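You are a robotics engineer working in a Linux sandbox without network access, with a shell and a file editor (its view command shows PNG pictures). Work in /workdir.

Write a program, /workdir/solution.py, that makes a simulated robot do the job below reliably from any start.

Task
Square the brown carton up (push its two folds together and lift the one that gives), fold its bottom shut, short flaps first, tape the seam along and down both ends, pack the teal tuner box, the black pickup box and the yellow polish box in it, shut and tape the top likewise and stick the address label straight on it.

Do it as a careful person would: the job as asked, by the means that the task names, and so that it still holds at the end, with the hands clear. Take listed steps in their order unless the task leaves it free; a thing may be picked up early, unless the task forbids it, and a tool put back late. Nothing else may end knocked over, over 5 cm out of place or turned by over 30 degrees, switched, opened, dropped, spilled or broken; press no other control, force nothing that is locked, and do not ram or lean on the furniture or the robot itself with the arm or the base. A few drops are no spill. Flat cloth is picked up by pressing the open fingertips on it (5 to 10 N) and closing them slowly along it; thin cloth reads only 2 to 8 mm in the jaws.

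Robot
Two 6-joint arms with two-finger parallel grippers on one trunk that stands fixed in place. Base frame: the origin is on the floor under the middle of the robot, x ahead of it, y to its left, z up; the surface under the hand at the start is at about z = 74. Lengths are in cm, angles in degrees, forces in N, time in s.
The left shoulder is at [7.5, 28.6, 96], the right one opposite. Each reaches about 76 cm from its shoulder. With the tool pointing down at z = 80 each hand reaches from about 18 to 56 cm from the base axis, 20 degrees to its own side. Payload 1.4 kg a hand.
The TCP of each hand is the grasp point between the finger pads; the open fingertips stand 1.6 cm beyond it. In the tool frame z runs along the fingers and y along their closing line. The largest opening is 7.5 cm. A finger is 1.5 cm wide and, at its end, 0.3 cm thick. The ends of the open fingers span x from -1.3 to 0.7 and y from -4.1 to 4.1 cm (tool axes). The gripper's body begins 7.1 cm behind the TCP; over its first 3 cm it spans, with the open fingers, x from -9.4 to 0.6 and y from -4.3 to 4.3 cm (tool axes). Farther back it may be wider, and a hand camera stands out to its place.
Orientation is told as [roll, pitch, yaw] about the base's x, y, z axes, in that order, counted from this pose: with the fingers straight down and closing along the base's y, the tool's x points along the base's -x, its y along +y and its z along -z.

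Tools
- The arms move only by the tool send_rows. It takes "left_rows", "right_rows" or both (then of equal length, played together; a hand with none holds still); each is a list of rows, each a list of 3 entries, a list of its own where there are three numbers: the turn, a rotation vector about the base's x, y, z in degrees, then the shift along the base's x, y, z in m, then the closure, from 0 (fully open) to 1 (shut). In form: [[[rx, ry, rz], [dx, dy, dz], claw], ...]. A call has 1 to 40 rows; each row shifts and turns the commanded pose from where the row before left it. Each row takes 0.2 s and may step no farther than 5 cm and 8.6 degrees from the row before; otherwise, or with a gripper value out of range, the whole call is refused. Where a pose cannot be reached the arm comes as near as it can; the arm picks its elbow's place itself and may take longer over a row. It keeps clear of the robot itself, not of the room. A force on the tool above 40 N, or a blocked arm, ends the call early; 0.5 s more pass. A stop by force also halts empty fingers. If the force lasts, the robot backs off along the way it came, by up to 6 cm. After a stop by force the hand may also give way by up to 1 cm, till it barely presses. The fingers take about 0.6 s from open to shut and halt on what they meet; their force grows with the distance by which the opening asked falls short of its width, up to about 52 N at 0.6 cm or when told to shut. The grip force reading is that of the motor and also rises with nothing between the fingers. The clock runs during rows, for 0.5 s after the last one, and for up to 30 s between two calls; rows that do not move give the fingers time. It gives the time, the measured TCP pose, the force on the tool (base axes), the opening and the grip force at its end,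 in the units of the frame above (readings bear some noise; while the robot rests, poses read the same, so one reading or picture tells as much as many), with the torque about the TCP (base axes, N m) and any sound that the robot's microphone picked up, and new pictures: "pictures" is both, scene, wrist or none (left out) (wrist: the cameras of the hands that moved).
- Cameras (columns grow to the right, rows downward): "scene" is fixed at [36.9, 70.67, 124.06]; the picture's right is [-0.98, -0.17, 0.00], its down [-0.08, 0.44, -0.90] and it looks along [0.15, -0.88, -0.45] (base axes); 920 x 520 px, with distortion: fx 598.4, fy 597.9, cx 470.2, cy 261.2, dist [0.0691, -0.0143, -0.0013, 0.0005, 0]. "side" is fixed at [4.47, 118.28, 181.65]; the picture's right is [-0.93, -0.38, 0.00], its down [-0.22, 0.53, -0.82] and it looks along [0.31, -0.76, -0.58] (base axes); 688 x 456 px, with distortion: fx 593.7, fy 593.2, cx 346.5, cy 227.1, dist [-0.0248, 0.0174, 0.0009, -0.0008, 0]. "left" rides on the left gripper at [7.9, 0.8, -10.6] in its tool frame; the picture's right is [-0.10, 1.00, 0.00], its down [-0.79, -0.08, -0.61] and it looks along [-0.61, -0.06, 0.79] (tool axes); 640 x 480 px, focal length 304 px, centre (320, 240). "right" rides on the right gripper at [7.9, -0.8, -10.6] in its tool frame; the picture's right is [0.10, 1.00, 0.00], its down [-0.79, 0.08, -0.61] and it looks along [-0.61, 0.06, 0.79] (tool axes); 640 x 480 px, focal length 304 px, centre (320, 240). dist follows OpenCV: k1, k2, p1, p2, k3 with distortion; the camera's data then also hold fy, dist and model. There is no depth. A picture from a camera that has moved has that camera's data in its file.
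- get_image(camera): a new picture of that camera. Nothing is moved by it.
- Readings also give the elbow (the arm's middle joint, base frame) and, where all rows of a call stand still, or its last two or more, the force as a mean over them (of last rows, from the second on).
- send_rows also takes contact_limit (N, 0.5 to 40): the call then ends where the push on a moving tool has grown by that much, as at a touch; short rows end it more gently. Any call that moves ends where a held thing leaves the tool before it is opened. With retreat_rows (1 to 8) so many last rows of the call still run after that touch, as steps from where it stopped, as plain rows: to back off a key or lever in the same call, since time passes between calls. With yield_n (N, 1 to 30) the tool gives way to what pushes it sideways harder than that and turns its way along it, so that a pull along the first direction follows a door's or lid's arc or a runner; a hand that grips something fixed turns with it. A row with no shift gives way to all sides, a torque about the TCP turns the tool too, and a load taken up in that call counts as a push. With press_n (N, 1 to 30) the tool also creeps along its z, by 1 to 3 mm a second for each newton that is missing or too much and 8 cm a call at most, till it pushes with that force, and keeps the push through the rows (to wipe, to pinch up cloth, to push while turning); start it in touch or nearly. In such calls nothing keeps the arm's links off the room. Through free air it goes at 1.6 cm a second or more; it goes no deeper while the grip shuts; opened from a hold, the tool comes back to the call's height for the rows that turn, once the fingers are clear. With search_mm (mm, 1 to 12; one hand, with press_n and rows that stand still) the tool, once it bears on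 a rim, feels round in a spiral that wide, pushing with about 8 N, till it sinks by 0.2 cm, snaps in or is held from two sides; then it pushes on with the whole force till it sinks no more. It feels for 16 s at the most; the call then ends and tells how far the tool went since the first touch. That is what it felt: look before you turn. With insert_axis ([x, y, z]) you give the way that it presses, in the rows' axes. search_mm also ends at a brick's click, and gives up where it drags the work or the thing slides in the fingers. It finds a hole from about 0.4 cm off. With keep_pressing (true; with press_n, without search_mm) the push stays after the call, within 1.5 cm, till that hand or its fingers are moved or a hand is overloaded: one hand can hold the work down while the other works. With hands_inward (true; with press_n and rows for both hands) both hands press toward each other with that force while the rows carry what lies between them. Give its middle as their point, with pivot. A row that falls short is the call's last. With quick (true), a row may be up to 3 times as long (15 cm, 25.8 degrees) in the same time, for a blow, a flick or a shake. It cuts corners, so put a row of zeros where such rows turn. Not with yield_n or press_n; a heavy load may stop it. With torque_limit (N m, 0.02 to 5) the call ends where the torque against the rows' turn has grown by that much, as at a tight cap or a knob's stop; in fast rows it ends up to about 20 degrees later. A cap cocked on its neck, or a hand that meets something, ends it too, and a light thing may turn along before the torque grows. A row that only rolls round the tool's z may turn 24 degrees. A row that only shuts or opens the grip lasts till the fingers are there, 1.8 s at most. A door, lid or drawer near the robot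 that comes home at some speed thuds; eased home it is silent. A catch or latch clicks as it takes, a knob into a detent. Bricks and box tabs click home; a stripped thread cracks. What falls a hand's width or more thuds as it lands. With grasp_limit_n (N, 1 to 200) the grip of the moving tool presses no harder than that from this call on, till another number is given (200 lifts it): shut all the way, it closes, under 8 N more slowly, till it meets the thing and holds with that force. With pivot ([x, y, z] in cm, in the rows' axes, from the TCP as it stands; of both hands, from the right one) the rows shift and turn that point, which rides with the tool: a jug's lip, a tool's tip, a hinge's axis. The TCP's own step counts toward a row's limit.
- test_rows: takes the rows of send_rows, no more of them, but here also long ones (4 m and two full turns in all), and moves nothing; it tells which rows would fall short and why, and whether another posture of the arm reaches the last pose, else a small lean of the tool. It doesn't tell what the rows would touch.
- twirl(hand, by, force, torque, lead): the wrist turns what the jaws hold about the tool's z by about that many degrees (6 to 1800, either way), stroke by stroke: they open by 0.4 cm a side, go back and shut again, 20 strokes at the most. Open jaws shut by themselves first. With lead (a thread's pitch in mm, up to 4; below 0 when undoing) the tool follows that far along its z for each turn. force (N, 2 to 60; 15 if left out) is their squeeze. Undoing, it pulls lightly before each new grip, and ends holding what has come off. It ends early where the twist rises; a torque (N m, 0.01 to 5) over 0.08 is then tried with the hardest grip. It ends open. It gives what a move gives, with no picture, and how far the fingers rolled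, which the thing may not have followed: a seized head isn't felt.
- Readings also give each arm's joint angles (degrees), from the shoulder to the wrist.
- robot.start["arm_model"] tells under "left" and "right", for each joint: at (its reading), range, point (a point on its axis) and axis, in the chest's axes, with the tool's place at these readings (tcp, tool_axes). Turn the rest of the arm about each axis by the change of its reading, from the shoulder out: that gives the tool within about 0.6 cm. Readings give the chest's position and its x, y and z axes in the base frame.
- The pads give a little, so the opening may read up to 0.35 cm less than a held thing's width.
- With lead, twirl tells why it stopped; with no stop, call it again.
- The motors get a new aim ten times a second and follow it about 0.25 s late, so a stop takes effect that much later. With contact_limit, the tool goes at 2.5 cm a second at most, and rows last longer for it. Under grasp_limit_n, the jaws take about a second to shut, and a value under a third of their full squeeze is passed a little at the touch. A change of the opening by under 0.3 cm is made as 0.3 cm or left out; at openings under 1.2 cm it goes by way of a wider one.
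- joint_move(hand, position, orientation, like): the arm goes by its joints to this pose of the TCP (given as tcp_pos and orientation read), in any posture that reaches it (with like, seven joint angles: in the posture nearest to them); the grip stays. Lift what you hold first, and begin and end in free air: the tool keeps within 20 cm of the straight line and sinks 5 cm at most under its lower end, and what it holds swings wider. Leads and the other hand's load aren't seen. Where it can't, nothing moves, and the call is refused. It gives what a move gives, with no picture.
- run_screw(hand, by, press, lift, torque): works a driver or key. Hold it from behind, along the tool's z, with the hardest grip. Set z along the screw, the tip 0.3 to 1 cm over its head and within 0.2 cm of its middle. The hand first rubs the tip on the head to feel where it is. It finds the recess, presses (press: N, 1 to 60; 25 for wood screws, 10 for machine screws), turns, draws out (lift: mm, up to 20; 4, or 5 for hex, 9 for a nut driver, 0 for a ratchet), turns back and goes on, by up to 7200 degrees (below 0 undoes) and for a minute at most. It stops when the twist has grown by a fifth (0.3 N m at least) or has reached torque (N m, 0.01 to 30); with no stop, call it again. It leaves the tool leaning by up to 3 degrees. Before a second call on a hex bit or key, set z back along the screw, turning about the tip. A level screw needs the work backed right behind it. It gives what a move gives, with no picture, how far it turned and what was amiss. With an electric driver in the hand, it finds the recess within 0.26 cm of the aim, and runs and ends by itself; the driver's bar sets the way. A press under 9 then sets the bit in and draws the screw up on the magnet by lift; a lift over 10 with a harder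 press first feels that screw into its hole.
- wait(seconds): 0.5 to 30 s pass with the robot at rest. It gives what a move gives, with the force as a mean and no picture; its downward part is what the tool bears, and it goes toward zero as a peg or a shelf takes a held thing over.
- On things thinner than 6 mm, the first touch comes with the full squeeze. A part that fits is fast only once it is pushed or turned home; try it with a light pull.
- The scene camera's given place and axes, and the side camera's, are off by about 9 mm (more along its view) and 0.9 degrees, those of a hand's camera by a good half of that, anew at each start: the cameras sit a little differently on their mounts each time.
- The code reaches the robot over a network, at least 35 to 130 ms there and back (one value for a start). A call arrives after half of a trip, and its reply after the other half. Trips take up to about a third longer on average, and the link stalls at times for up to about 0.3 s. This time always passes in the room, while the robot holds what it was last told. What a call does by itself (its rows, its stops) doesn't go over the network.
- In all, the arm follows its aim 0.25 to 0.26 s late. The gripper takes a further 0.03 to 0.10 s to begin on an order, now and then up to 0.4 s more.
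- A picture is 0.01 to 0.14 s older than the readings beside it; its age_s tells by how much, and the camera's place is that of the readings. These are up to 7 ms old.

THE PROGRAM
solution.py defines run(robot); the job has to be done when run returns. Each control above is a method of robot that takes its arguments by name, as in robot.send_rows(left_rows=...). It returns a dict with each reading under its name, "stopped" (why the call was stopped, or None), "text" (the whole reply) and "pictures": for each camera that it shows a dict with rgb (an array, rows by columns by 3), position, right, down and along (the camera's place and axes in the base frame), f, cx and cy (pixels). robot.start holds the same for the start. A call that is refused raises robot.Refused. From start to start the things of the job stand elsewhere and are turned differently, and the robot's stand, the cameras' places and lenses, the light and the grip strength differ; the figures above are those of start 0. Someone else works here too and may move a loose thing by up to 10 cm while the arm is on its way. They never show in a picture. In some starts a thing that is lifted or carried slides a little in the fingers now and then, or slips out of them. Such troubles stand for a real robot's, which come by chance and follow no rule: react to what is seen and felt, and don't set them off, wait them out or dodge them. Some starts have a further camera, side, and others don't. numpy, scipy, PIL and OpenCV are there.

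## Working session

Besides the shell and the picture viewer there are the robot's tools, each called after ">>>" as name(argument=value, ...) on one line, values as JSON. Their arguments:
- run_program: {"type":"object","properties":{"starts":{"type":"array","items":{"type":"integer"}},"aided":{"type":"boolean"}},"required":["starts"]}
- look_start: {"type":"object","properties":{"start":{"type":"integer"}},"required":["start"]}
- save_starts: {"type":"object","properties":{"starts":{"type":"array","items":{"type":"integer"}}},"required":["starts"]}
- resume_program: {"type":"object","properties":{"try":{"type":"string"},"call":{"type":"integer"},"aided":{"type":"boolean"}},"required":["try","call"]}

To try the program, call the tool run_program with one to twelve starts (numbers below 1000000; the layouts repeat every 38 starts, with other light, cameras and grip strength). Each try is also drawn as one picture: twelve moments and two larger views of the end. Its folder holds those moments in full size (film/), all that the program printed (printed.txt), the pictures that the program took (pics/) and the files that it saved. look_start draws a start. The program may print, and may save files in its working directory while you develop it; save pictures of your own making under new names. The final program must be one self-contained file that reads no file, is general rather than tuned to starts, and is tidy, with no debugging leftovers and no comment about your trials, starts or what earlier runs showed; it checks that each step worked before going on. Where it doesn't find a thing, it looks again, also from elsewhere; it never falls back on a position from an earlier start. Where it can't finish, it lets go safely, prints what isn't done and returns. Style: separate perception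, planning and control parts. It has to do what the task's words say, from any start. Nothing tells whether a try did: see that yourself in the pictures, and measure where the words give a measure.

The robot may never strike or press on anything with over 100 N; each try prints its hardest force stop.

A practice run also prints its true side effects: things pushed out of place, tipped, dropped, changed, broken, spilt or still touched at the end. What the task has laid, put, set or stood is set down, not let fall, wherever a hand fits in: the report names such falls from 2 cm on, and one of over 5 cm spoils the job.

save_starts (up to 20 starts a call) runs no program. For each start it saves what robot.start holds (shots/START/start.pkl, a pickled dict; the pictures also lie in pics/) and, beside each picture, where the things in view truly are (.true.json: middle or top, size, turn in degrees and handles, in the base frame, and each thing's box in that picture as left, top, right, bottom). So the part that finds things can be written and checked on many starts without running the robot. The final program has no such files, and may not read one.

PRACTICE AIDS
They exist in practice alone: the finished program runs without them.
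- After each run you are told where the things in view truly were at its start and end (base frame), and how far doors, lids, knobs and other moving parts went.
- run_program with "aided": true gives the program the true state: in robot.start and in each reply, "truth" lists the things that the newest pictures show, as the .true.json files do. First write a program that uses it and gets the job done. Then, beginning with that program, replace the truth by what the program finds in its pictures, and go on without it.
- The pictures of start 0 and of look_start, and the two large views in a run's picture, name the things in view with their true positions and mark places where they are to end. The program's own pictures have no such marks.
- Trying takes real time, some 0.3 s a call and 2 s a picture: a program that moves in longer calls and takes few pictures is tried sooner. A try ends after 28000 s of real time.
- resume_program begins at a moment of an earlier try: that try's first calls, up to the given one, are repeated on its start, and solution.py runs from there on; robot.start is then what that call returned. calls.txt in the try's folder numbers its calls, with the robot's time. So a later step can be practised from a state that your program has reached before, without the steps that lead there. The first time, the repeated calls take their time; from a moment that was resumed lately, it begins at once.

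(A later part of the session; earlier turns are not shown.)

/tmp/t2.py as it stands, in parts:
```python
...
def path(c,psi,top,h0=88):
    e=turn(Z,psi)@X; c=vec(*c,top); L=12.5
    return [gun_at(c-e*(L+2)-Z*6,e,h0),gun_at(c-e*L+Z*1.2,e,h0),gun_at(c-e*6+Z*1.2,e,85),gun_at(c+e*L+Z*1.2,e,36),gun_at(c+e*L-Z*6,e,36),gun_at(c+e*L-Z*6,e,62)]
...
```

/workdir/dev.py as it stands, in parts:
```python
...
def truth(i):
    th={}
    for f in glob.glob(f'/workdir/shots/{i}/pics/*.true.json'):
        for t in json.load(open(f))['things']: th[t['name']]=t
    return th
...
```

View /workdir/pics/m.png

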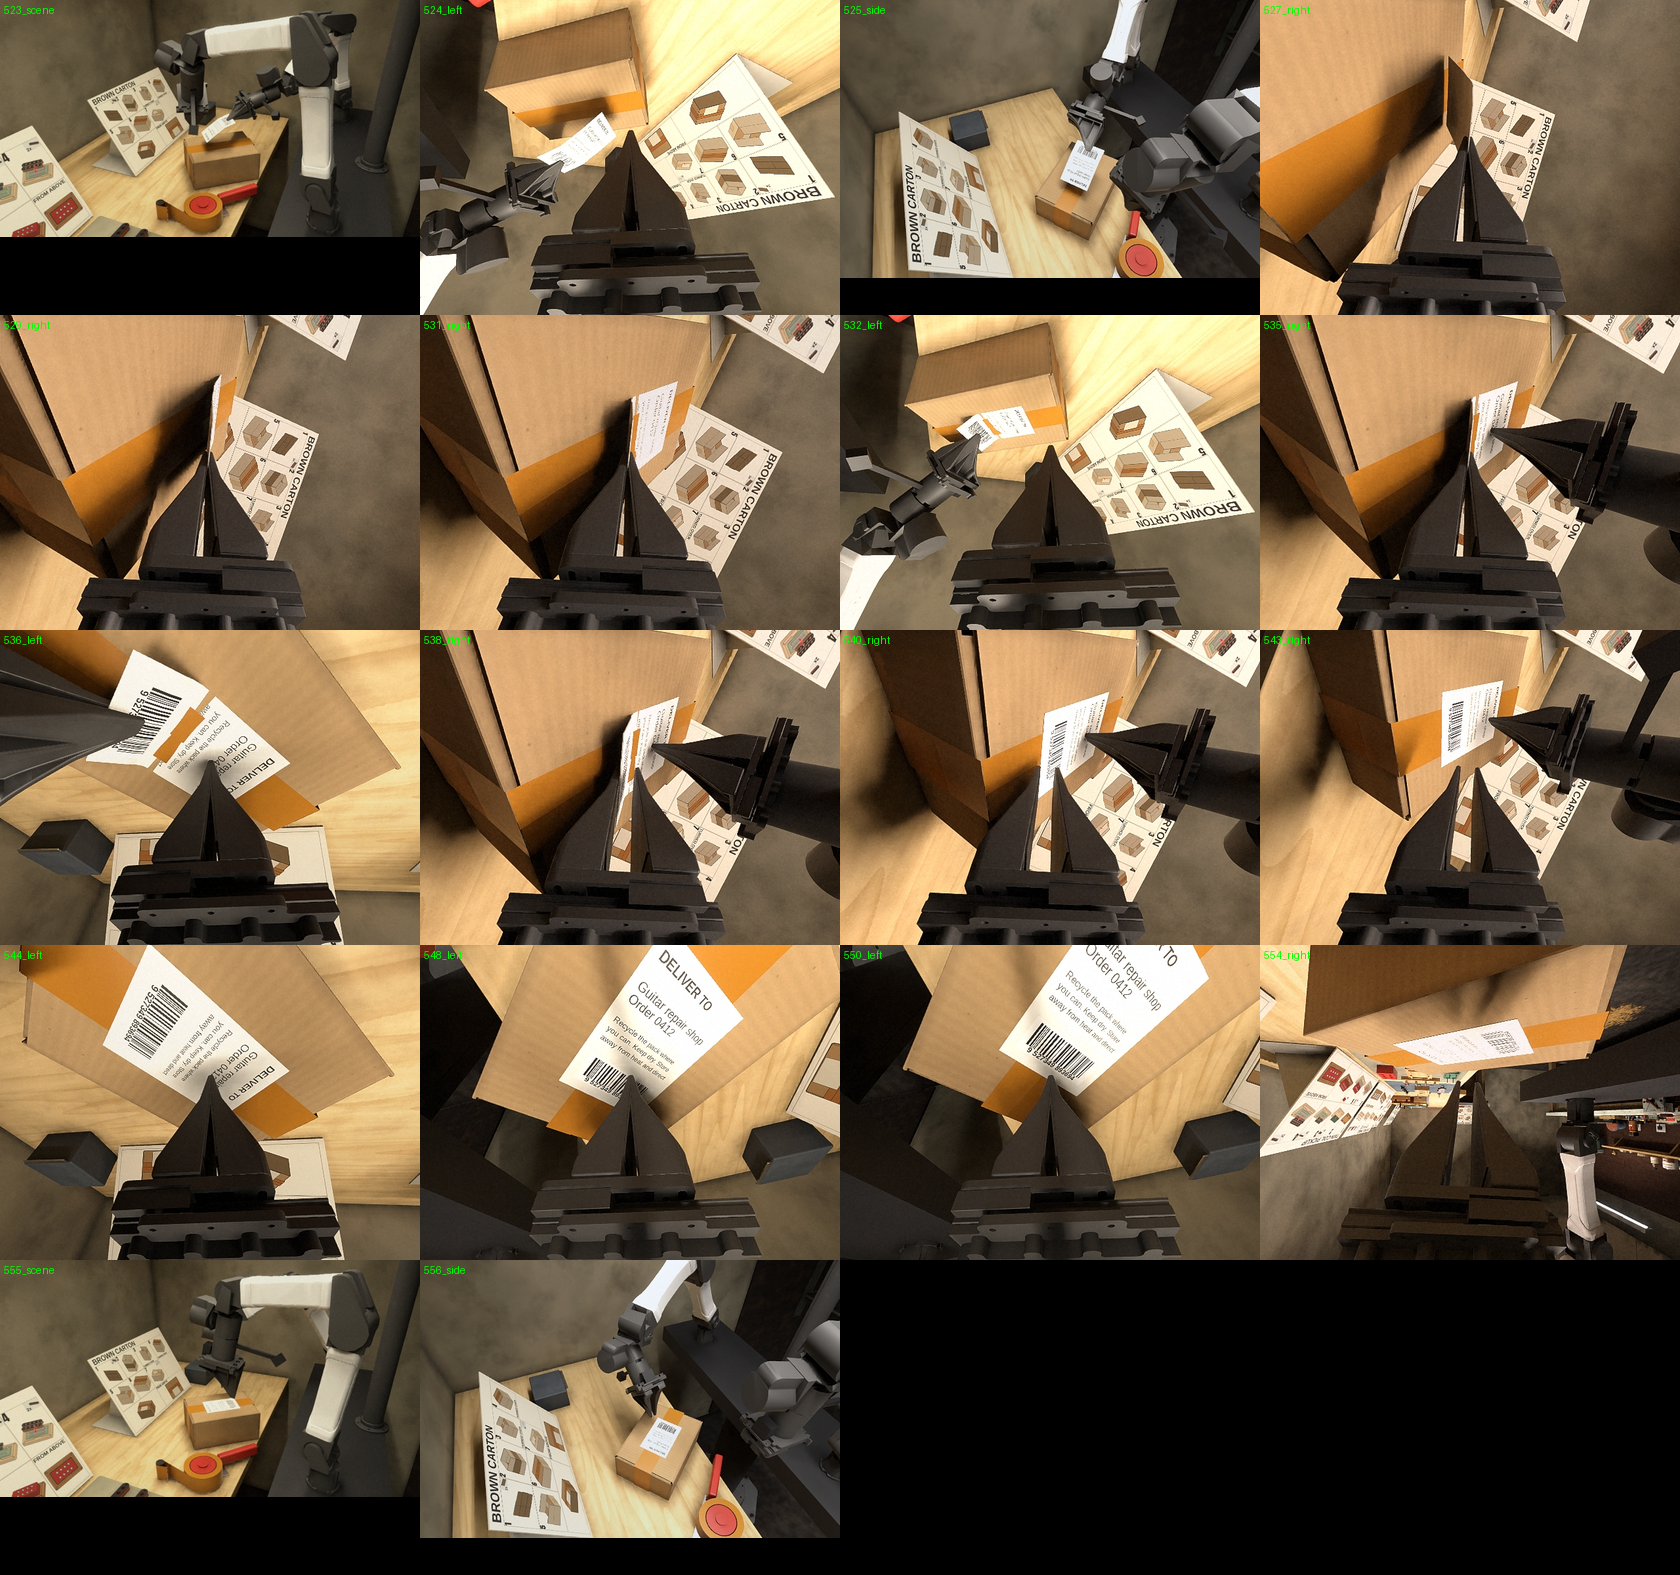

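```bash
cd /workdir; cat exp/e11.py; echo ------; cat exp/e12.py; echo -----; cat exp/ctl0.py; echo ----; cat exp/lib5.py | head -60; cat /tmp/scan3.py
```

```text
def run(robot):
    g = Rig(robot)
    def frame():
        c = g.truth["brown carton"]; return Pose(c["centre"][:2] + [74.0], turn(Z, c["yaw"]))
    C = frame(); ex, ey = C.R[:, 0], C.R[:, 1]
    RT = vec(0, -3.75, 1.6)
    def tip(p, lean=0, off=vec(0, 0, 1.6)):
        R = turn(ey, lean) @ tool_axes(-Z, -ey)
        return Pose(p - R @ off, R)
    LL, RL = -30, 18
    g.move(left=tip(C(-13, 0, 10), LL), right=tip(C(29, 0, 10), RL, RT), claw={"left": 1, "right": 0}, joint=True)
    g.move(left=tip(C(-12.3, 0, 1.5), LL), right=tip(C(28.2, 0, 2), RL, RT))
    def arc(ph, s, rl, r=16, F=0, deep=0.0):
        a = math.radians(ph)
        p = C(11 + s + r * math.cos(a) + 0.1, 0, 0.35 + r * math.sin(a))
        return loaded("right", tip(p, rl, RT - Z * deep), unit(C(-11 + s, 0, 0) - p) * F, at=p)
    for zt in (0.9, 1.15, 0.65):
        log("==", zt)
        C = frame()
        g.move(left=tip(C(-12.0, 0, 0.9), LL), right=tip(C(28.0, 0, zt), RL, RT), step=0.4)
        g.move(left=tip(C(-10.7, 0, 0.8), LL), step=0.3)
        g.move(left=loaded("left", tip(C(-10.7, 0, 0.6), LL), -Z * 8), step=0.3)
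        dz = 0
        for x in (27.8, 27.4, 27.0):
            dz -= 0.8 * (C.inv()(g.pose("right")(RT))[2] - zt)
            g.move(right=tip(C(x, 0, zt + dz), RL, RT), step=0.3)
        p = C(27, 0, zt + dz)
        g.move(right=loaded("right", tip(p, RL, RT), -ex * 8, p), step=0.3, ang=1)
        p = g.pose("right")(RT) + Z * 2.5
        g.move(right=loaded("right", tip(p, RL, RT), -ex * 10, p), step=0.4, ang=1); g.pic("right"); g.state()
        for F in (18, 26):
            r = g.move(right=loaded("right", tip(p, RL, RT), -ex * F, p), step=0.4, ang=1.5, hold=1, pictures="wrist"); g.state()
        if g.wall() > 5: break
        g.move(right=loaded("right", tip(p, RL, RT), -ex * 4, p), step=0.8); g.move(right=tip(p - Z * 2.5 + ex, RL, RT), step=0.6)
        g.pic("left")
    C = Pose(frame().p, C.R)
    for ph, F in [(22, 18), (34, 12), (48, 6), (62, 3)]:
        g.move(right=arc(ph, 0, 18, 16, F, deep=0.2 + ph / 200), step=0.8, pictures="wrist"); g.state()
    g.move(left=tip(C(-11.3, 0, 2.5), -33), step=0.8)
    for ph, s, ll, rl, deep in [(75, 3, -35, 12, 0.8), (88, 6, -40, 2, 1.2), (100, 8, -45, -8, 1.5)]:
        g.move(left=tip(C(-11.3 + s + 2.5 / math.tan(math.radians(ph)), 0, 2.5), ll), right=arc(ph, s, rl, 16, 2, deep), step=1.0, pictures="wrist"); g.state()
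    g.move(left=tip(C(-10, 0, 7), -45), step=2)
    g.move(left=tip(C(-22, 0, 20), -20), step=3)
    for ph in (112, 125, 135, 142):
        g.move(right=arc(ph, 8, -8, 15.8, 0, 1.5), step=1.0, pictures="wrist"); g.state()
    g.move(right=[arc(ph, 8, -8, 15.8, 0, 1.5) for ph in (130, 115, 100, 90)], step=1.5, pictures="scene"); g.state()
    g.move(right=g.cmd["right"].shifted(Z * 6 + ex), pictures="scene"); g.state()
------
def run(robot):
    g = Rig(robot)
    C = Pose((46.5, 6.8, 74.0), turn(Z, -90)); ex, ey = C.R[:, 0], C.R[:, 1]
    RT = vec(0.3, -3.75, 1.6); LT = vec(0, 0, 1.6)
    def tip(p, lean=0, off=LT, tilt=0):
        R = turn(ex, tilt) @ turn(ey, lean) @ tool_axes(-Z, -ey)
        return Pose(p - R @ off, R)
    def arc(ph, s, rl, F=0, N=0, tilt=25):
        a = math.radians(ph)
        p = C(11 + s + 16 * math.cos(a) + 0.1, 0, 0.2 + 16 * math.sin(a))
        return loaded("right", tip(p, rl, RT, tilt), unit(C(-11 + s, 0, 0) - p) * F - Z * N, at=p)
    g.cmd["right"] = Pose((46.54, -7.81, 90.79), from_rpy([20, 0, -0.2])); g.cmd["left"] = loaded("left", tip(Pose((46.5, 5.5, 74), C.R)(-10.7, 0, 0.6), -30), -Z * 8)
    for ph, s, lz, ll, rl, tilt, N in [(62, 0, 1.3, -33, 17, 8, 0), (72, 5, 1.3, -35, 15, 15, 0), (86, 10, 1.3, -39, 12, 22, 0), (100, 14, 1.0, -43, 8, 25, 0), (102, 14, 0.7, -43, -4, 25, 8)]:
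        g.move(left=loaded("left", tip(C(-11.3 + s, 0, lz), ll), ex * 8), right=arc(ph, s, rl, 9, N, tilt), step=1.0, ang=3, pictures="wrist"); g.state()
    g.move(left=tip(C(-2, 0, 2), -45), right=arc(102, 14, -4, 4, 10), step=1, pictures="wrist"); g.state()
    g.move(left=tip(C(-12, 0, 14), -30), step=3)
    for ph in (112, 125, 135, 142):
        g.move(right=arc(ph, 14, -4, 0, 10), step=1.0, pictures="wrist"); g.state()
    g.move(right=[arc(ph, 14, -4, 0, 6) for ph in (130, 115, 100, 90)], step=1.5, pictures="scene"); g.state()
    g.move(right=g.cmd["right"].shifted(Z * 4 + ex), pictures="scene"); g.state()
-----
CAMERA_IN_TOOL = {
    "left": Pose((7.9, 0.8, -10.6), Rotation.from_matrix(np.array([[-0.10, 1.0, 0.0], [-0.79, -0.08, -0.61], [-0.61, -0.06, 0.79]]).T).as_matrix()),
    "right": Pose((7.9, -0.8, -10.6), Rotation.from_matrix(np.array([[0.10, 1.0, 0.0], [-0.79, 0.08, -0.61], [-0.61, 0.06, 0.79]]).T).as_matrix()),
}
class Rig:
    def __init__(s, robot):
        s.robot = robot; s.r = robot.start; s.truth = {}; s.n = 0; s._wall = None
        s.cmd = {h: s.pose(h) for h in SIDE}
        s.claw = {h: 0.0 if s.r[h + "_finger_gap"] > 7 else 1.0 for h in SIDE}
        s.note(s.r)
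    def note(s, r):
        s.r = r
        s.take(r)
    def pose(s, h):
        return Pose(s.r[h + "_tcp_pos"], from_rpy(s.r[h + "_orientation"]))
    def q(s, h):
        return np.delete(s.r[h + "_joint angles"], 2)
    def play(s, paths, tag="", **opts):
        """paths: hand -> list of (Pose, claw), all of one length"""
        n = len(next(iter(paths.values())))
        pics = opts.pop("pictures", None)
        for h, p in paths.items():
            m = min(joint_margin(h, P) for P, _ in p)
            if m < 1: log("  !! margin", h, m, inverse(h, p[-1][0]))
        for i in range(0, n, 40):
            kw = dict(opts)
            for h, p in paths.items():
                rows = []
                for P, c in p[i:i + 40]:
                    rows.append([list(map(float, rotvec(P.R @ s.cmd[h].R.T))), list(map(float, (P.p - s.cmd[h].p) / 100)), float(c)])
                    s.cmd[h] = P; s.claw[h] = c
                kw[h + "_rows"] = rows
            if pics and i + 40 >= n: kw["pictures"] = pics
            r = s.robot.send_rows(**kw); s.note(r); s.n += 1
            for h in paths:
                P = s.pose(h)
                log(f"#{s.n} t{r['t']} {tag} {h[0]} at", P.p, to_rpy(P.R).round(0), "err", P.p - s.cmd[h].p, rotvec(P.R @ s.cmd[h].R.T).round(1), "F", r[h + "_force"], "gap", r[h + "_finger_gap"], r["stopped"] or "")
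            extra = [l for l in r["text"].split("\n") if not any(l.startswith(k) for k in ("t:", "left_", "right_", "chest", "left joints", "right joints", "truth"))]
            extra = [l[:150] for l in extra if not l.startswith("stops so far")]
            if extra: log("    ", extra)
            if r["stopped"] or "out of reach" in r["text"]:
                for h in paths: s.cmd[h] = s.pose(h)
                break
        return r
    def move(s, left=None, right=None, step=3.0, ang=6.0, joint=False, claw=None, hold=0, **opts):
        goals = {h: (g if isinstance(g, list) else [g]) for h, g in (("left", left), ("right", right)) if g is not None}
        claw = claw or {}
        m = max(len(g) for g in goals.values())
        paths = {h: [] for h in goals}; cur = {h: s.cmd[h] for h in goals}
        for k in range(m):
            nxt = {h: g[min(k, len(g) - 1)] for h, g in goals.items()}
            n = 1
            while True:
                seg = {}
                for h in goals:
                    if joint:
                        qa, qb = inverse(h, cur[h]), inverse(h, nxt[h])
                        seg[h] = [forward(h, qa + (qb - qa) * (j + 1) / n) for j in range(n)]
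                    else:
                        seg[h] = [cur[h].toward(nxt[h], (j + 1) / n) for j in range(n)]
                worst = max(max(a.gap(b)[0] / step, a.gap(b)[1] / ang) for h in goals for a, b in zip([cur[h]] + seg[h], seg[h]))
                if worst <= 1.001: break
                n = max(n + 1, int(n * worst))
            for h in goals: paths[h] += [(P, claw.get(h, s.claw[h])) for P in seg[h]]
            cur = nxt
        for h in goals: paths[h] += [paths[h][-1]] * hold
        return s.play(paths, **opts)
    def go(s, h, goal, c=None, **k):
        return s.move(**{h: goal}, claw=None if c is None else {h: c}, **k)
    def grip(s, h, c, n=3, **k):
        return s.play({h: [(s.cmd[h], c)] * n}, **k)
    def pic(s, *cams):
        out = {}
        for c in cams:
            r = s.robot.get_image(camera=c); s.n += 1
            s.take(r)
            out[c] = r["pictures"][c]
        return out
    def wall(s):
        return s._wall
    def take(s, r):
        for t in r.get("truth", []) or []:
            s.truth[t["name"]] = t
            if t["name"].endswith("wall"): s._wall = round(180 - t["now"], 1) if "back" in t["name"] else t["now"]
    def state(s, gun=False):
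        T = s.truth; c = T.get("brown carton", {})
        log("   carton", c.get("centre"), c.get("yaw"), c.get("tilt"), "wall", s.wall(), "B", [T.get(f"brown carton {w} bottom flap", {}).get("now") for w in ("left", "right", "front", "back")], "T", [T.get(f"brown carton {w} top flap", {}).get("now") for w in ("left", "right", "front", "back")])
        for k in (("red tape gun",) if gun else ()):
            if k in T: log("   ", k, T[k]["centre"], T[k]["yaw"], T[k]["tilt"], T[k].get("handles"))

def look_pose(h, eye, target, row=130, near=None):
    best = None
    d = unit(np.asarray(target, float) - eye)
    for roll in range(0, 360, 10):
        ref = turn(d, roll) @ unit(np.cross(d, vec(0.1, 0.2, 0.97)))
        C = np.column_stack([ref, np.cross(d, ref), d]) @ turn(X, -math.degrees(math.atan((240 - row) / 303.5)))
        P = Pose(eye, C) @ CAMERA_IN_TOOL[h].inv()
        m = joint_margin(h, P)
        if P.p[2] < 84: m = min(m, P.p[2] - 84)
        if best is None or m > best[0]: best = (m, P)
    return best

STIFF = vec(330, 380, 400, 20, 14, 14)
def loaded(h, P, F, at=None):
    at = P.advanced(1.6).p if at is None else at
    q = inverse(h, P); loc = P.inv()(at); J = np.zeros((3, 6))
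    for i in range(6):
        d = np.zeros(6); d[i] = 0.01
        J[:, i] = (forward(h, q + d)(loc) - forward(h, q)(loc)) / math.radians(0.01) / 100
    return forward(h, q + np.degrees(J.T @ F / STIFF))
----

def show(room, hand, aims, K, others=None, touched=None):
    if touched:
        for k, a in enumerate(aims):
            p = a.posture(hand); o = others[k] if isinstance(others, list) else others
            log("    ", k, "margin", round(joint_margin(hand, a.pose)), "room", room.clearance(p, None, ("carton",)), "touched", room.clearance(p, None, ("carton",), touched[k]), "other", o and ball_gap(p.bulk, o.bulk))
    log(hand, "ease", room.last_ease, "z", K.pose.R.T @ aims[2].pose.R[:, 2], K.pose.R.T @ aims[-1].pose.R[:, 2], "x", K.pose.R.T @ aims[2].pose.R[:, 0], "at", K.pose.inv()(aims[-1].place))
def fold_shorts(spy, room, arms):
    K = spy.upper(); room.blocks["carton"] = K.hull()
    SL = [(a, 6.4, 4.0) for a in (0, 20, 40, 60, 75, 75, 75)]
    SR = [(0, 6.6, 3.8), (20, 6.6, 3.8), (40, 6.6, 3.8), (60, 6.4, 3.8), (78, 6.1, 3.8), (90, 5.3, 1.5), (102, 4.6, 1.5)]
    tl = [K.blocks(max(20, a)) for a, _, _ in SL[:1] * 2 + SL]; tr = [K.blocks(max(20, a)) for a, _, _ in SR[:1] * 2 + SR]
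    L = room.choose("left", fold_options(K, 0, 1, SL, [2.5]), ignore=("carton",), touched=tl); show(room, "left", L, K, None, tl)
    Lp = [a.posture("left") for a in L]; Lp[-1] = span_aim(K, 92).posture("left")
    R = room.choose("right", fold_options(K, 0, -1, SR, [2.5, 1.5, 3.5]), Lp, ignore=("carton",), touched=tr); show(room, "right", R, K, Lp, tr)
    arms.travel("left", L[0]); arms.travel("right", R[0])
    arms.move({"left": L[1], "right": R[1]}); arms.settle("left", "right")
    for k in range(2, 9):
        arms.move({"left": L[k], "right": R[k]}, pace=1.0); spy.state(None); log("   contacts", contact(spy, arms, "left", "left"), contact(spy, arms, "right", "right"))
        if spy.wall < 65: raise Trouble("shear")
    arms.move({"left": [L[5].away(0), L[4].away(0), L[3].away(Z)]}, pace=1.2); spy.state()
    K = spy.upper(); room.blocks["carton"] = K.hull()
    arms.move({"left": span_aim(K, 28, 0)}, rest=2); arms.settle("left")
    arms.move({"left": [span_aim(K, 45, 0.2), span_aim(K, 60, 0.5), span_aim(K, 76, 0.9), span_aim(K, 93)]}, pace=1.0); spy.state()
    hold = arms.aim["left"].changed(push=-Z * 6, point=vec(0.7, 0, 1.6))
    arms.move({"left": hold, "right": [R[7].away(0), R[7].away(Z * 2 - K.pose.R[:, 0] * 2), R[7].away(Z * 9 - K.pose.R[:, 0] * 6)]}, pace=1.5); spy.state(); spy.state("left")
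    log("L tips in K", spy.upper().pose.inv()(arms.pose("left")([(0.7, 3.75, 1.6), (0.7, -3.75, 1.6)])).round(2).tolist())
def without(blocks, k): return blocks[:k] + blocks[k + 1:]
def fold_longs(spy, room, arms):
    K = spy.upper(); room.blocks["carton"] = K.hull()
    A = (0, 18, 35, 50, 66); me = arms.posture("left")
    tf = [without(K.blocks(92, (0, a)), 7) for a in (0, 0) + A]
    F = room.choose("right", pinch_options(K, A), [me] * 5 + [None] * 2, ignore=("carton",), touched=tf); show(room, "right", F, K)
    arms.travel("right", F[0]); arms.move({"right": F[1]}, pace=1.2); arms.settle("right"); arms.grip("right", 0)
    arms.move({"right": F[3:5]}, pace=1.0)
    arms.move({"left": arms.aim["left"].away(-arms.aim["left"].pose.R[:, 2] * 12)}, pace=2)
    arms.move({"right": F[5:]}, pace=1.0); spy.state()
    K = spy.upper(); room.blocks["carton"] = K.hull()
    S = [(0, 6.9, 4.5), (12, 7.0, 4.5), (24, 7.0, 4.5), (38, 7.0, 4.5), (56, 6.8, 4.5), (74, 6.5, 4.5), (91, 6.2, 4.5)]
    tn = [K.blocks(92, (max(20, a), 66 if a < 50 else 46)) for a, _, _ in S[:1] * 2 + S]
    N = room.choose("left", fold_options(K, 1, 1, S, [-3]), [arms.posture("right")] * 6 + [F[5].posture("right")] * 3, ignore=("carton",), touched=tn); show(room, "left", N, K)
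    arms.travel("left", N[0]); arms.move({"left": N[1]}, pace=1.2); arms.settle("left")
    back = [F[6]] * 4 + [F[5], F[5].toward(F[4], 0.3), F[5].toward(F[4], 0.7)]
    arms.move({"left": N[2:], "right": [r.changed(push=-l.push * vec(1, 1, 0) * 0.9 - Z * 6 * (k < 5)) for k, (l, r) in enumerate(zip(N[2:], back))]}, pace=0.8); spy.state()
    arms.move({"left": [a.away(0) for a in N[7:4:-1]] + [N[5].away(Z * 4 + K.pose.R[:, 1] * 2)]}, pace=1.5)
    arms.grip("right", 3); arms.move({"right": arms.aim["right"].away(-arms.aim["right"].pose.R[:, 2] * 5)}); spy.state()
    arms.travel("left", Aim(Pose((32, 24, 100), TOOL_DOWN), gap=6.0))
    K = spy.upper(); room.blocks["carton"] = K.hull(above=12)
    H = room.choose("right", fin_options(K), arms.posture("left"), ignore=("carton",)); show(room, "right", H, K)
    arms.travel("right", H[0]); arms.settle("right")
    for h in H[1:]: arms.move({"right": h}, pace=0.8); spy.state(None)
    spy.state()
    log("R tip in K", spy.upper().pose.inv()(arms.pose("right")(-1.3, 0, 1.6)), "felt", K.pose.R.T @ arms.felt("right"))
def set_gun(room, gun):
    for k in ("gun", "gun0", "gun1", "gun2"): room.blocks.pop(k, None)
    if gun is not None: room.blocks.update({f"gun{k}": b for k, b in enumerate(gun_blocks(gun))})
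GUNS = ("gun0", "gun1", "gun2")
def swing_gun(spy, room, arms, goal):
    gun = spy.gun(); set_gun(room, gun); poses = swing_poses(gun, goal)
    log("gun clear of carton", [round(min(room.blocks["carton"].distances(p(GUN_BALLS[:, :3])) - GUN_BALLS[:, 3]), 1) for p in poses])
exec(open('/workdir/dev.py').read())
def tr(room,f):
    try: r=f(); return r, f"{room.last_ease:4.1f}"
    except Trouble as e: return None, "  --"
def scan(x,y,h,foot=None,ly=-2.5):
    room=Room(); out=[]
    if foot: room.blocks["leaflet"] = Block(Pose((foot, ly, 74), turn(Y, 25)) @ Pose((2, 0, 13.3)), (4, 42, 26.5))
    for z in (87.2,79.27):
        K=Carton(Pose((x,y,z),turn(Z,h)))
        s,a=tr(room,lambda:plan_short_flaps(room,K)); f,b=tr(room,lambda:plan_far_flap(room,K,span_aim(K,93).posture('left')))
        c="  .."
        if f: _,c=tr(room,lambda:plan_near_flap(room,K,f[5].posture("right")))
        _,d=tr(room,lambda:plan_hold(room,K))
        e=min(room.ease('left',aim,None,gun_load(TAPING_GRASP)) for A in taping_strokes(K).values() for aim in A)
        out.append(f"S{a} F{b} N{c} H{d} T{e:4.1f}")
    L=turn_over_lines(K.pose,K.pose)
    out.append('flip'+''.join(tr(room,lambda:room.choose(hand,clamp_options(hand,L),touched=[[swept_by(l)] for l in L[:1]*3+L+L[-1:]*2]))[1] for hand in SIDE))
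    print(x,y,h,foot or '',' | '.join(out),flush=True)
if __name__=='__main__':
  for a in eval(sys.argv[1]): scan(*a)
```

```bash
cd /workdir && cat dev.py && python - <<'E'
import sys; sys.path.insert(0,'.')
from dev import *
for i in range(38):
    T=truth(i)
    def f(n):
        t=T.get(n); 
        return "%5.1f %5.1f %4d"%(t['centre'][0],t['centre'][1],t['yaw']) if t else "      --        "
    print(i, '|'.join(f(n) for n in ("brown carton","red tape gun","teal tuner box","black pickup box","yellow polish box","address label")))
E
```

```text
# offline helpers
import json, pickle, glob, os, sys
for _f in ('a_kin','b_body','c_calib','d_things','f_plan','f2_flaps','f2_gun','f2_clamp','f2_boxes','g_ctl'): exec(open(f'/workdir/src/{_f}.py').read())
np.set_printoptions(precision=2, suppress=True, linewidth=200)
def load(path):
    d=json.load(open(path[:-4]+'.json')); d['rgb']=cv2.imread(path)[:,:,::-1].copy(); return d
def campose(d):
    M=np.array([d['right'],d['down'],d['along']],float).T
    return Pose(d['position'],Rotation.from_matrix(M).as_matrix())
def proj(d,pts,P=None):
    P=P or campose(d); c=P.inv()(np.asarray(pts,float))
    return np.stack([d['f']*c[...,0]/c[...,2]+d['cx'],d['f']*c[...,1]/c[...,2]+d['cy']],-1)
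def truth(i):
    th={}
    for f in glob.glob(f'/workdir/shots/{i}/pics/*.true.json'):
        for t in json.load(open(f))['things']: th[t['name']]=t
    return th
def draw(im,uv,col=(255,0,0),closed=True):
    cv2.polylines(im,[np.round(np.asarray(uv)*16).astype(np.int32)],closed,col,1,cv2.LINE_AA,4)
def save(im,name='/workdir/pics/m.png'): cv2.imwrite(name,im[:,:,::-1])
def grid(ims,cols,w=None):
    if w: ims=[cv2.resize(i,(w,int(i.shape[0]*w/i.shape[1])),interpolation=cv2.INTER_AREA) for i in ims]
    h=max(i.shape[0] for i in ims); ww=max(i.shape[1] for i in ims); rows=(len(ims)+cols-1)//cols
    M=np.zeros((rows*h,cols*ww,3),np.uint8)
    for k,i in enumerate(ims): M[(k//cols)*h:(k//cols)*h+i.shape[0],(k%cols)*ww:(k%cols)*ww+i.shape[1]]=i
    return M
CAL35 = {"left": [1.13, 0.67, -0.4, -1.34, -0.39, 0.25, -0.31, -0.08, -0.2, 0.37, 0.11, 0.01, -0.06, -0.95], "right": [-0.48, 0.64, 0.02, 1.0, 1.12, -4.56, 0.05, 0.21, 0.12, 0.08, 0.16, -0.14, -0.4, -1.23]}
def replies(run):
    f=open(f'/workdir/runs/{run}/replies.pkl','rb'); out=[]
    while True:
        try: out.append(pickle.load(f))
        except EOFError: return out
def projd(d,pts):
    c=campose(d).inv()(np.asarray(pts,float))
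    return cv2.projectPoints(c,np.zeros(3),np.zeros(3),np.array([[d['f'],0,d['cx']],[0,d.get('fy',d['f']),d['cy']],[0,0,1]]),np.array(d.get('dist',[0]*5),float))[0][:,0]
def why(room, hand, aim, other=None, load=None, touched=()):
    if joint_margin(hand, aim.pose) < -50: return 'far'
    p = aim.posture(hand, load); pts, rad = p.outline[:, :3], p.outline[:, 3]
    g = {n: (b.distances(pts) - rad) for n, b in list(room.blocks.items()) + list(enumerate(touched))}
    g = {n: (round(float(d.min()), 1), int(d.argmin())) for n, d in g.items() if d.min() < 2}
    return dict(g, margin=round(joint_margin(hand, aim.pose)), own=round(ball_gap(p.front, p.upper_arm) - 1.5, 1), other=other and round(ball_gap(p.bulk, other.bulk), 1), q=p.q.round().astype(int).tolist())
def true_carton(T):
    c = T["brown carton"]; w = [t for n, t in T.items() if n.endswith("wall")]
    w = T.get("brown carton left wall") or w[0]
    ey = -unit(w["axis"]); ang = 180 - w["now"] if "back" in w["name"] else w["now"]
    ex = turn(Z, c["yaw"]) @ X; ex = unit(ex - ey * (ex @ ey)); ez = np.cross(ex, ey); a = math.radians(ang)
    return Pose(np.array(c["centre"]) + ez * (0.17 + 8 * math.sin(a)) + ex * 8 * math.cos(a), np.column_stack([ex, -ez, ey]))
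def tool_of(r, h): return ArmModel(h, CAL35[h]).tool(np.delete(np.array(r[h + "_joint angles"], float), 2))
0  43.0   9.0  -83|      --        | 52.1 -35.2 -167| 39.8 -26.8  102| 53.7 -25.2 -172| 72.7 -29.9 -108
1  39.7  -1.7  -67| 42.0  22.4   10| 42.8 -36.3  -71| 30.3 -32.9  -91| 30.7 -45.0   21| 54.8 -39.2  -70
2  44.7  11.1  -72| 52.5  33.5    5| 53.8 -23.6    1| 32.4 -31.9   95| 50.9 -33.5  101| 69.5 -28.2  -77
3  54.1   8.7 -106|      --        | 48.1 -24.9  -80| 39.2 -25.2  -81| 40.2 -35.7 -173| 59.9 -34.5  -70
4  52.5   2.0 -107|      --        | 44.4 -28.5    5| 34.1 -28.5  -87| 50.8 -39.8 -103| 63.6 -35.1  -68
5  39.5   6.4  -96|      --        | 51.8 -32.3  102| 36.3 -28.4  -53| 36.8 -40.1  -12| 61.2 -36.8  -90
6  45.8   9.6  -83| 49.6  30.9    2| 44.3 -23.6  -79| 35.3 -26.2   91| 56.2 -25.9  113| 69.1 -29.3  -78
7  46.5   0.5  -90| 48.9  22.2    5| 48.5 -44.8 -158| 34.5 -37.0  -90| 51.9 -32.3   82| 63.5 -38.0  -90
8  49.7  -3.9 -108| 44.4  21.1    3| 37.9 -33.4   -3| 27.1 -44.4  103| 38.7 -45.1   85| 58.9 -41.1  -77
9       --        | 43.9  22.6    7| 37.2 -44.7  -98| 27.2 -35.0  -87| 52.9 -37.2  -84| 60.6 -37.1  -86
10  48.4  10.2 -100|      --        | 37.6 -25.3   43| 33.7 -36.4    8| 50.8 -27.9   44| 63.8 -33.3  -96
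11  39.1   7.6  -68| 47.6  31.3    8| 43.4 -28.3   80| 35.3 -32.7   93| 53.2 -33.6  -57| 65.9 -29.4 -107
12  45.4  -0.2  -87| 52.3  21.6    3| 57.8 -46.6 -178| 42.4 -40.5  118| 58.1 -34.6 -145| 69.9 -43.3  -78
13  49.2  13.2 -100|      --        | 46.9 -23.0  -95| 37.5 -27.0  -99| 48.4 -35.0  -10| 63.8 -28.3 -100
14  47.8  10.9 -115|      --        | 43.5 -26.5  -91| 33.6 -26.1  -97| 52.6 -26.4   72| 63.3 -31.3 -107
15  46.5  10.5  -90| 48.8  32.2    5| 43.0 -27.0  -90| 31.9 -25.3  -70| 50.3 -24.7   83| 63.5 -28.0  -90
16  46.0   3.7  -88| 43.9  27.1   -2| 37.8 -32.1  -91| 30.1 -34.4  -82| 47.2 -32.1   19| 60.5 -32.8  -85
17  45.4   8.8  -93|      --        | 42.3 -26.4  -96| 33.4 -27.1  -94| 50.6 -24.1   71| 62.6 -31.7 -121
18  43.9   8.7  -72|      --        | 43.2 -27.0  -94| 35.0 -25.7  -84| 54.4 -28.3  -88| 63.6 -29.9  -65
19  50.8  11.4 -106|      --        | 54.9 -35.5  139| 36.6 -35.5 -158| 45.1 -22.0  125| 67.5 -28.7 -100
20  46.3  10.9  -95|      --        | 48.0 -22.8  132| 36.4 -26.8  -86| 47.8 -36.4  148| 65.4 -28.4 -115
21  28.2   2.7  -83|      --        | 36.8 -33.7   84| 22.4 -34.4  -83| 44.6 -28.1  -83| 56.3 -40.8  -64
22  46.5  10.5  -90|      --        | 43.0 -27.0  -90| 31.5 -32.2   77| 51.7 -36.0   14| 63.5 -28.0  -90
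23  48.6  13.4 -108|      --        | 45.4 -24.7   99| 36.3 -30.2  101| 55.9 -26.7   70| 66.4 -29.5  -68
24  42.1  11.4  -88|      --        | 42.4 -23.8  -90| 32.7 -33.0  -76| 51.8 -18.1 -177| 58.0 -34.3  -96
25  41.5  10.5  -90|      --        | 38.0 -27.0  -90| 28.5 -35.8  125| 49.0 -30.5  178| 58.5 -28.0  -90
26  48.9   8.4  -89|      --        | 41.0 -24.3  -85| 29.0 -30.2  -84| 43.5 -38.1  173| 58.4 -30.9  -71
27  46.2  12.1  -91|      --        | 46.3 -24.5  -15| 33.7 -33.7 -110| 49.5 -34.7    4| 64.3 -33.8  -93
28  37.8   4.4  -93| 35.9  26.1    4| 34.6 -40.7  163| 31.8 -28.9  -92| 45.7 -31.6  -86| 55.2 -32.7  -88
29  46.2   4.1  -54|      --        | 53.9 -42.8 -165| 39.1 -38.6  120| 54.2 -32.0   -4| 67.8 -37.8 -109
30  41.6   7.2  -70| 47.4  32.9    0| 54.7 -28.0  -84| 37.7 -26.4  -36| 37.9 -38.6 -156| 66.6 -31.5  -77
31  48.3   5.5  -74| 51.6  29.0   -2| 47.9 -33.7   76| 38.0 -33.0   69| 60.1 -25.7 -111| 69.9 -37.1  -99
32  52.0   8.8 -107|      --        | 42.8 -24.1 -111| 33.5 -33.2   81| 46.0 -34.1 -178| 64.6 -32.4  -74
33  37.3  15.4  -91|      --        | 41.0 -34.4  102| 29.7 -25.8  -63| 35.1 -15.0 -174| 60.7 -31.9 -103
34  26.9   7.9  -87|      --        | 42.7 -26.6  110| 25.4 -27.1 -125| 40.9 -37.7 -159| 53.8 -33.0  -87
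35  46.5   5.5  -90| 48.9  27.2    5| 42.6 -37.8   83| 34.5 -32.0  -90| 48.4 -27.3    3| 63.5 -33.0  -90
36       --        | 41.5  32.0    1| 38.3 -34.5  102| 29.3 -26.4  -96| 53.5 -27.3   62| 62.9 -29.1  -95
37  54.2   9.7 -106| 51.1  32.0   -2| 55.5 -23.2  -33| 39.7 -23.9  -97| 50.5 -35.3   58| 69.8 -29.6  -82
```

```bash
cd /workdir && cat src/c_calib.py; grep -l "calibrate(" exp/*.py; ls exp; ls runs | tail -50 | tr '\n' ' '
```

```text
# ---------------------------------------------------------------- perception: the arms' own errors

CAMERA_MOUNT = {"left": Pose((7.95, 0.78, -10.65), from_rotvec((-28.45, -31.34, 91.8))),
                "right": Pose((7.95, -0.78, -10.65), from_rotvec((-30.6, -27.7, 81.12)))}
GRIPPER_OUTLINE = np.array([(228, 180), (252, 215), (250, 372), (290, 372), (294, 326), (372, 322), (364, 186),
                            (396, 170), (456, 246), (528, 304), (558, 360), (512, 480), (118, 480), (115, 404),
                            (60, 345), (158, 272)])
GEAR_PLAY = vec(0.0, 0.11, 0.11, 0.11, 0.13, 0.0)
GEAR_GIVE = vec(0.0, 0.03, 0.03, 0.28, 0.22, 0.0)


def joint_axes(hand, q):
    """A point on each joint's axis, the axes and the tool pose."""
    s = SIDE[hand]
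    shoulder, elbow, wrist, centre, tool = arm_points(hand, q)
    heading = turn(Z, -s * q[0])
    swing = heading @ turn(Y, q[1] + q[2] + q[3])[:, 0]
    points = np.array([arm_base(hand), shoulder, elbow, wrist, centre, centre])
    return points, np.array([-s * Z, heading[:, 1], heading[:, 1], heading[:, 1], -s * swing, -s * tool.R[:, 2]]), tool


def joint_torques(hand, q, force, at):
    """Torques in N m that a force on the tool puts on the joints."""
    points, axes, _ = joint_axes(hand, q)
    return (np.cross(at - points, force) * axes).sum(axis=1) / 100


def weight_torques(hand, q):
    points, axes, tool = joint_axes(hand, q)
    masses = ((2, 1.4, (points[1] + points[2]) / 2), (3, 1.0, (points[2] + points[3]) / 2), (3, 0.45, points[3]),
              (4, 0.4, points[4]), (6, 0.7, tool(-3.5, 0, -9)))
    torques = np.zeros(6)
    for joints, mass, at in masses:
        lever = at - points[:joints]
        torques[:joints] += 0.0981 * mass * (lever[:, 0] * axes[:joints, 1] - lever[:, 1] * axes[:joints, 0])
    return torques


class ArmModel:
    """Links an arm's readings to where its tool and camera truly are."""

    SPREAD = vec(1.0, 1.0, 1.0, 1.0, 1.0, 3.0, 0.35, 0.35, 0.35, 0.4, 0.4, 0.4, 0.4, 0.8)

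    def __init__(self, hand, errors=None):
        self.hand = hand
        self.errors = np.zeros(14) if errors is None else np.array(errors, float)
        nominal = CAMERA_MOUNT[hand]
        self.mount = Pose(nominal.p + self.errors[6:9], from_rotvec(self.errors[9:12]) @ nominal.R)
        self.lean = Pose().turned(X, self.errors[12], arm_base(hand)).turned(Y, self.errors[13], arm_base(hand))

    def joint_errors(self, q):
        torques = weight_torques(self.hand, q)
        return self.errors[:6] + GEAR_PLAY * np.tanh(torques / 0.05) + GEAR_GIVE * torques

    def tool(self, readings):
        return self.lean @ forward(self.hand, readings + self.joint_errors(readings))

    def camera(self, readings):
        return self.tool(readings) @ self.mount

    def readings(self, pose):
        q = inverse(self.hand, self.lean.inv() @ pose)
        return None if q is None else q - self.joint_errors(q)


class View:
    """One picture of a hand camera with the joint readings at which it was taken."""

    def __init__(self, hand, picture, readings, model):
        self.hand = hand
        self.rgb = np.ascontiguousarray(picture["rgb"], np.uint8)
        self.f, self.centre = float(picture["f"]), vec(picture["cx"] - 0.5, picture["cy"] - 0.5)
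        self.readings = readings
        self.pose = model.camera(readings)
        outline = GRIPPER_OUTLINE if hand == "left" else GRIPPER_OUTLINE * (-1, 1) + (640, 0)
        self.free = cv2.fillPoly(np.ones(self.rgb.shape[:2], np.uint8), [outline.astype(np.int32)], 0)

    def project(self, points):
        local = self.pose.inv()(points)
        return self.centre + self.f * local[..., :2] / np.maximum(local[..., 2:], 0.5)

    def local_rays(self, pixels):
        flat = (np.asarray(pixels, float) - self.centre) / self.f
        rays = np.concatenate([flat, np.ones(flat.shape[:-1] + (1,))], axis=-1)
        return rays / np.linalg.norm(rays, axis=-1, keepdims=True)


def match_features(views):
    """Corresponding points of all pairs of views: the views' numbers and the rays in the cameras' frames."""
    sift = cv2.SIFT_create(1500, contrastThreshold=0.012)
    rays, codes = [], []
    for view in views:
        spots, code = sift.detectAndCompute(cv2.cvtColor(view.rgb, cv2.COLOR_RGB2GRAY), view.free)
        code = np.ones((0, 128), np.float32) if code is None else code
        rays.append(view.local_rays(np.reshape([spot.pt for spot in spots], (-1, 2)) - 0.25))
        codes.append(np.sqrt(code / code.sum(axis=1, keepdims=True)))
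    found = []
    for i, j in itertools.combinations(range(len(views)), 2):
        if min(len(codes[i]), len(codes[j])) < 20:
            continue
        likeness = codes[i] @ codes[j].T
        rows, best, back = np.arange(len(likeness)), likeness.argmax(axis=1), likeness.argmax(axis=0)
        first = 1 - likeness[rows, best]
        likeness[rows, best] = 0
        keep = rows[(first < 0.6 * (1 - likeness.max(axis=1))) & (back[best] == rows)]
        if len(keep) >= 12:
            found.append(np.column_stack([np.full(len(keep), i), np.full(len(keep), j), rays[i][keep], rays[j][best[keep]]]))
    found = np.vstack(found) if found else np.zeros((0, 8))
    return found[:, 0].astype(int), found[:, 1].astype(int), found[:, 2:5], found[:, 5:]


def ray_misses(cameras, matches):
    """By what angle matched rays miss each other, and how that changes with both cameras' poses."""
    i, j, a, b = matches
    places, axes = np.array([c.p for c in cameras]), np.array([c.R for c in cameras])
    a, b = np.einsum("nij,nj->ni", axes[i], a), np.einsum("nij,nj->ni", axes[j], b)
    base = places[j] - places[i]
    ta, bt, ab = np.cross(base, a), np.cross(b, base), np.cross(a, b)
    norm = np.sqrt((ta ** 2 + bt ** 2).sum(axis=1, keepdims=True)) + 1e-6
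    miss = (base * ab).sum(axis=1, keepdims=True) / norm
    by_shift = ab / norm - miss * base / (base ** 2).sum(axis=1, keepdims=True)
    slopes = np.zeros((len(i), len(cameras), 6))
    slopes[np.arange(len(i)), i] = np.hstack([-by_shift, np.radians(np.cross(a, bt) / norm)])
    slopes[np.arange(len(i)), j] = np.hstack([by_shift, np.radians(np.cross(b, ta) / norm)])
    return miss[:, 0], slopes.reshape(len(i), -1)


def table_misses(cameras, matches):
    """By what angles matched rays miss each other on the table top, and how that changes with both cameras' poses."""
    places, axes = np.array([c.p for c in cameras]), np.array([c.R for c in cameras])
    count = len(matches[0])
    miss, length, slopes = np.zeros((count, 2)), np.zeros(count), np.zeros((count, 2, len(cameras), 6))
    for sign, k, rays in ((1, matches[0], matches[2]), (-1, matches[1], matches[3])):
        rays = np.einsum("nij,nj->ni", axes[k], rays)
        depth = (TABLE_Z - places[k, 2]) / rays[:, 2]
        by_shift = np.eye(3)[:2] - rays[:, :2, None] * Z / rays[:, 2, None, None]
        by_turn = np.radians(np.cross(rays[:, None], by_shift)) * depth[:, None, None]
        slopes[np.arange(count), :, k] = sign * np.concatenate([by_shift, by_turn], axis=2)
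        miss += sign * (places[k] + rays * depth[:, None])[:, :2]
        length += (depth / rays[:, 2]) ** 2
    length = np.sqrt(length)
    return (miss / length[:, None]).ravel(), (slopes / length[:, None, None, None]).reshape(2 * count, -1)


def triangulate(cameras, matches):
    """Places of the matched points, and which of them were seen from well apart."""
    i, j, a, b = matches
    places, axes = np.array([c.p for c in cameras]), np.array([c.R for c in cameras])
    a, b = np.einsum("nij,nj->ni", axes[i], a), np.einsum("nij,nj->ni", axes[j], b)
    across = np.cross(a, b)
    size = (across ** 2).sum(axis=1)
    depth = (np.cross(places[j] - places[i], b) * across).sum(axis=1) / (size + 1e-12)
    return places[i] + a * depth[:, None], (size > 0.03) & (depth > 8) & (depth < 70)


def table_matches(cameras, matches):
    """Those matches that lie in the most crowded level plane near the table's height."""
    points, sure = triangulate(cameras, matches)
    sure &= (np.abs(ray_misses(cameras, matches)[0]) < 0.003) & (np.abs(points[:, 2] - TABLE_Z) < 2.5)
    around = np.column_stack([np.ones(len(points)), points[:, :2] - (45, 0)])
    planes = np.array(list(itertools.product(TABLE_Z + np.arange(-1.5, 1.5, 0.1), *[np.arange(-0.03, 0.031, 0.005)] * 2)))
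    sample = np.flatnonzero(sure)[::max(1, sure.sum() // 600)]
    heights = points[sample, 2:] - around[sample] @ planes.T
    plane = planes[(np.exp(-(heights / 0.15) ** 2) - (heights < -0.4)).sum(axis=0).argmax()]
    return tuple(part[sure & (np.abs(points[:, 2] - around @ plane) < 0.25)] for part in matches)


def calibrate(views, matches):
    """Fits both arms' joint and camera errors to the matched rays and the table. Returns the models and sound points."""
    count = len(views)
    spread = np.concatenate([ArmModel.SPREAD] * 2 + [vec(0.05, 0.05, 0.05, 0.1, 0.1, 0.1)] * count)
    chain = np.hstack([np.zeros((6 * count, 28)), np.eye(6 * count)])
    first = {hand: 14 * k for k, hand in enumerate(SIDE)}
    for n, view in enumerate(views):
        nominal = ArmModel(view.hand).camera(view.readings)
        for k, step in enumerate(np.eye(14) * 0.1):
            moved = ArmModel(view.hand, step).camera(view.readings)
            chain[6 * n:6 * n + 6, first[view.hand] + k] = 10 * np.r_[moved.p - nominal.p, rotvec(moved.R @ nominal.R.T)]
    x, on_table = np.zeros(len(spread)), None
    for step in range(34):
        models = {hand: ArmModel(hand, x[k:k + 14]) for hand, k in first.items()}
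        cameras = [models[view.hand].camera(view.readings) for view in views]
        cameras = [Pose(c.p + d[:3], from_rotvec(d[3:]) @ c.R) for c, d in zip(cameras, x[28:].reshape(-1, 6))]
        if step in (24, 29):
            on_table = table_matches(cameras, matches)
        terms = [(*ray_misses(cameras, matches), max(0.0025, 0.1 * 0.8 ** step))]
        if on_table and len(on_table[0]):
            terms.append((*table_misses(cameras, on_table), 0.01 if step < 27 else 0.0025))
        normal, pull = np.diag(spread ** -2), x / spread ** 2
        for miss, slopes, scale in terms:
            weight = 1 / (1 + (miss / scale) ** 2) / scale
            slopes *= weight[:, None]
            normal += chain.T @ (slopes.T @ slopes) @ chain
            pull += chain.T @ (slopes.T @ (miss * weight))
        x -= np.linalg.solve(normal, pull)
    for view, camera in zip(views, cameras):
        view.pose = camera
    points, sure = triangulate(cameras, matches)
    return models, points[sure & (np.abs(terms[0][0]) < 0.003)]
exp/e30.py
exp/e31.py
exp/e32.py
ctl0.py
e1.py
e10.py
e11.py
e12.py
e13.py
e14.py
e15.py
e16.py
e17.py
e18.py
e2.py
e20.py
e21.py
e22.py
e23.py
e24.py
e25.py
e26.py
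e27.py
e28.py
e29.py
e3.py
e30.py
e31.py
e32.py
e33.py
e34.py
e35.py
e36.py
e37.py
e4.py
e5.py
e6.py
e7.py
e8.py
e9.py
flipsearch.py
gunsearch.py
lib1.py
lib2.py
lib3.py
lib4.py
lib5.py
021_start35 022_start35 023_start35 024_start35 025_start35 026_start35 027_start35 028_start35 029_start35 030_start12 030_start35 031_start35 032_start35 033_start35 034_start35 035_start35 036_start35 037_start35 038_start35 039_start35 040_start35 041_start35 042_start35 043_start35 044_start35 045_start35 046_start35 047_start35 048_start12 048_start35 049_start35 050_start35 051_start35 052_start35 053_start35 054_start35 055_start35 056_start35 057_start35 058_start35 059_start35 060_start35 061_start35 062_start35 063_start35 064_start35 065_start35 066_start35 067_start35 068_start35 
```

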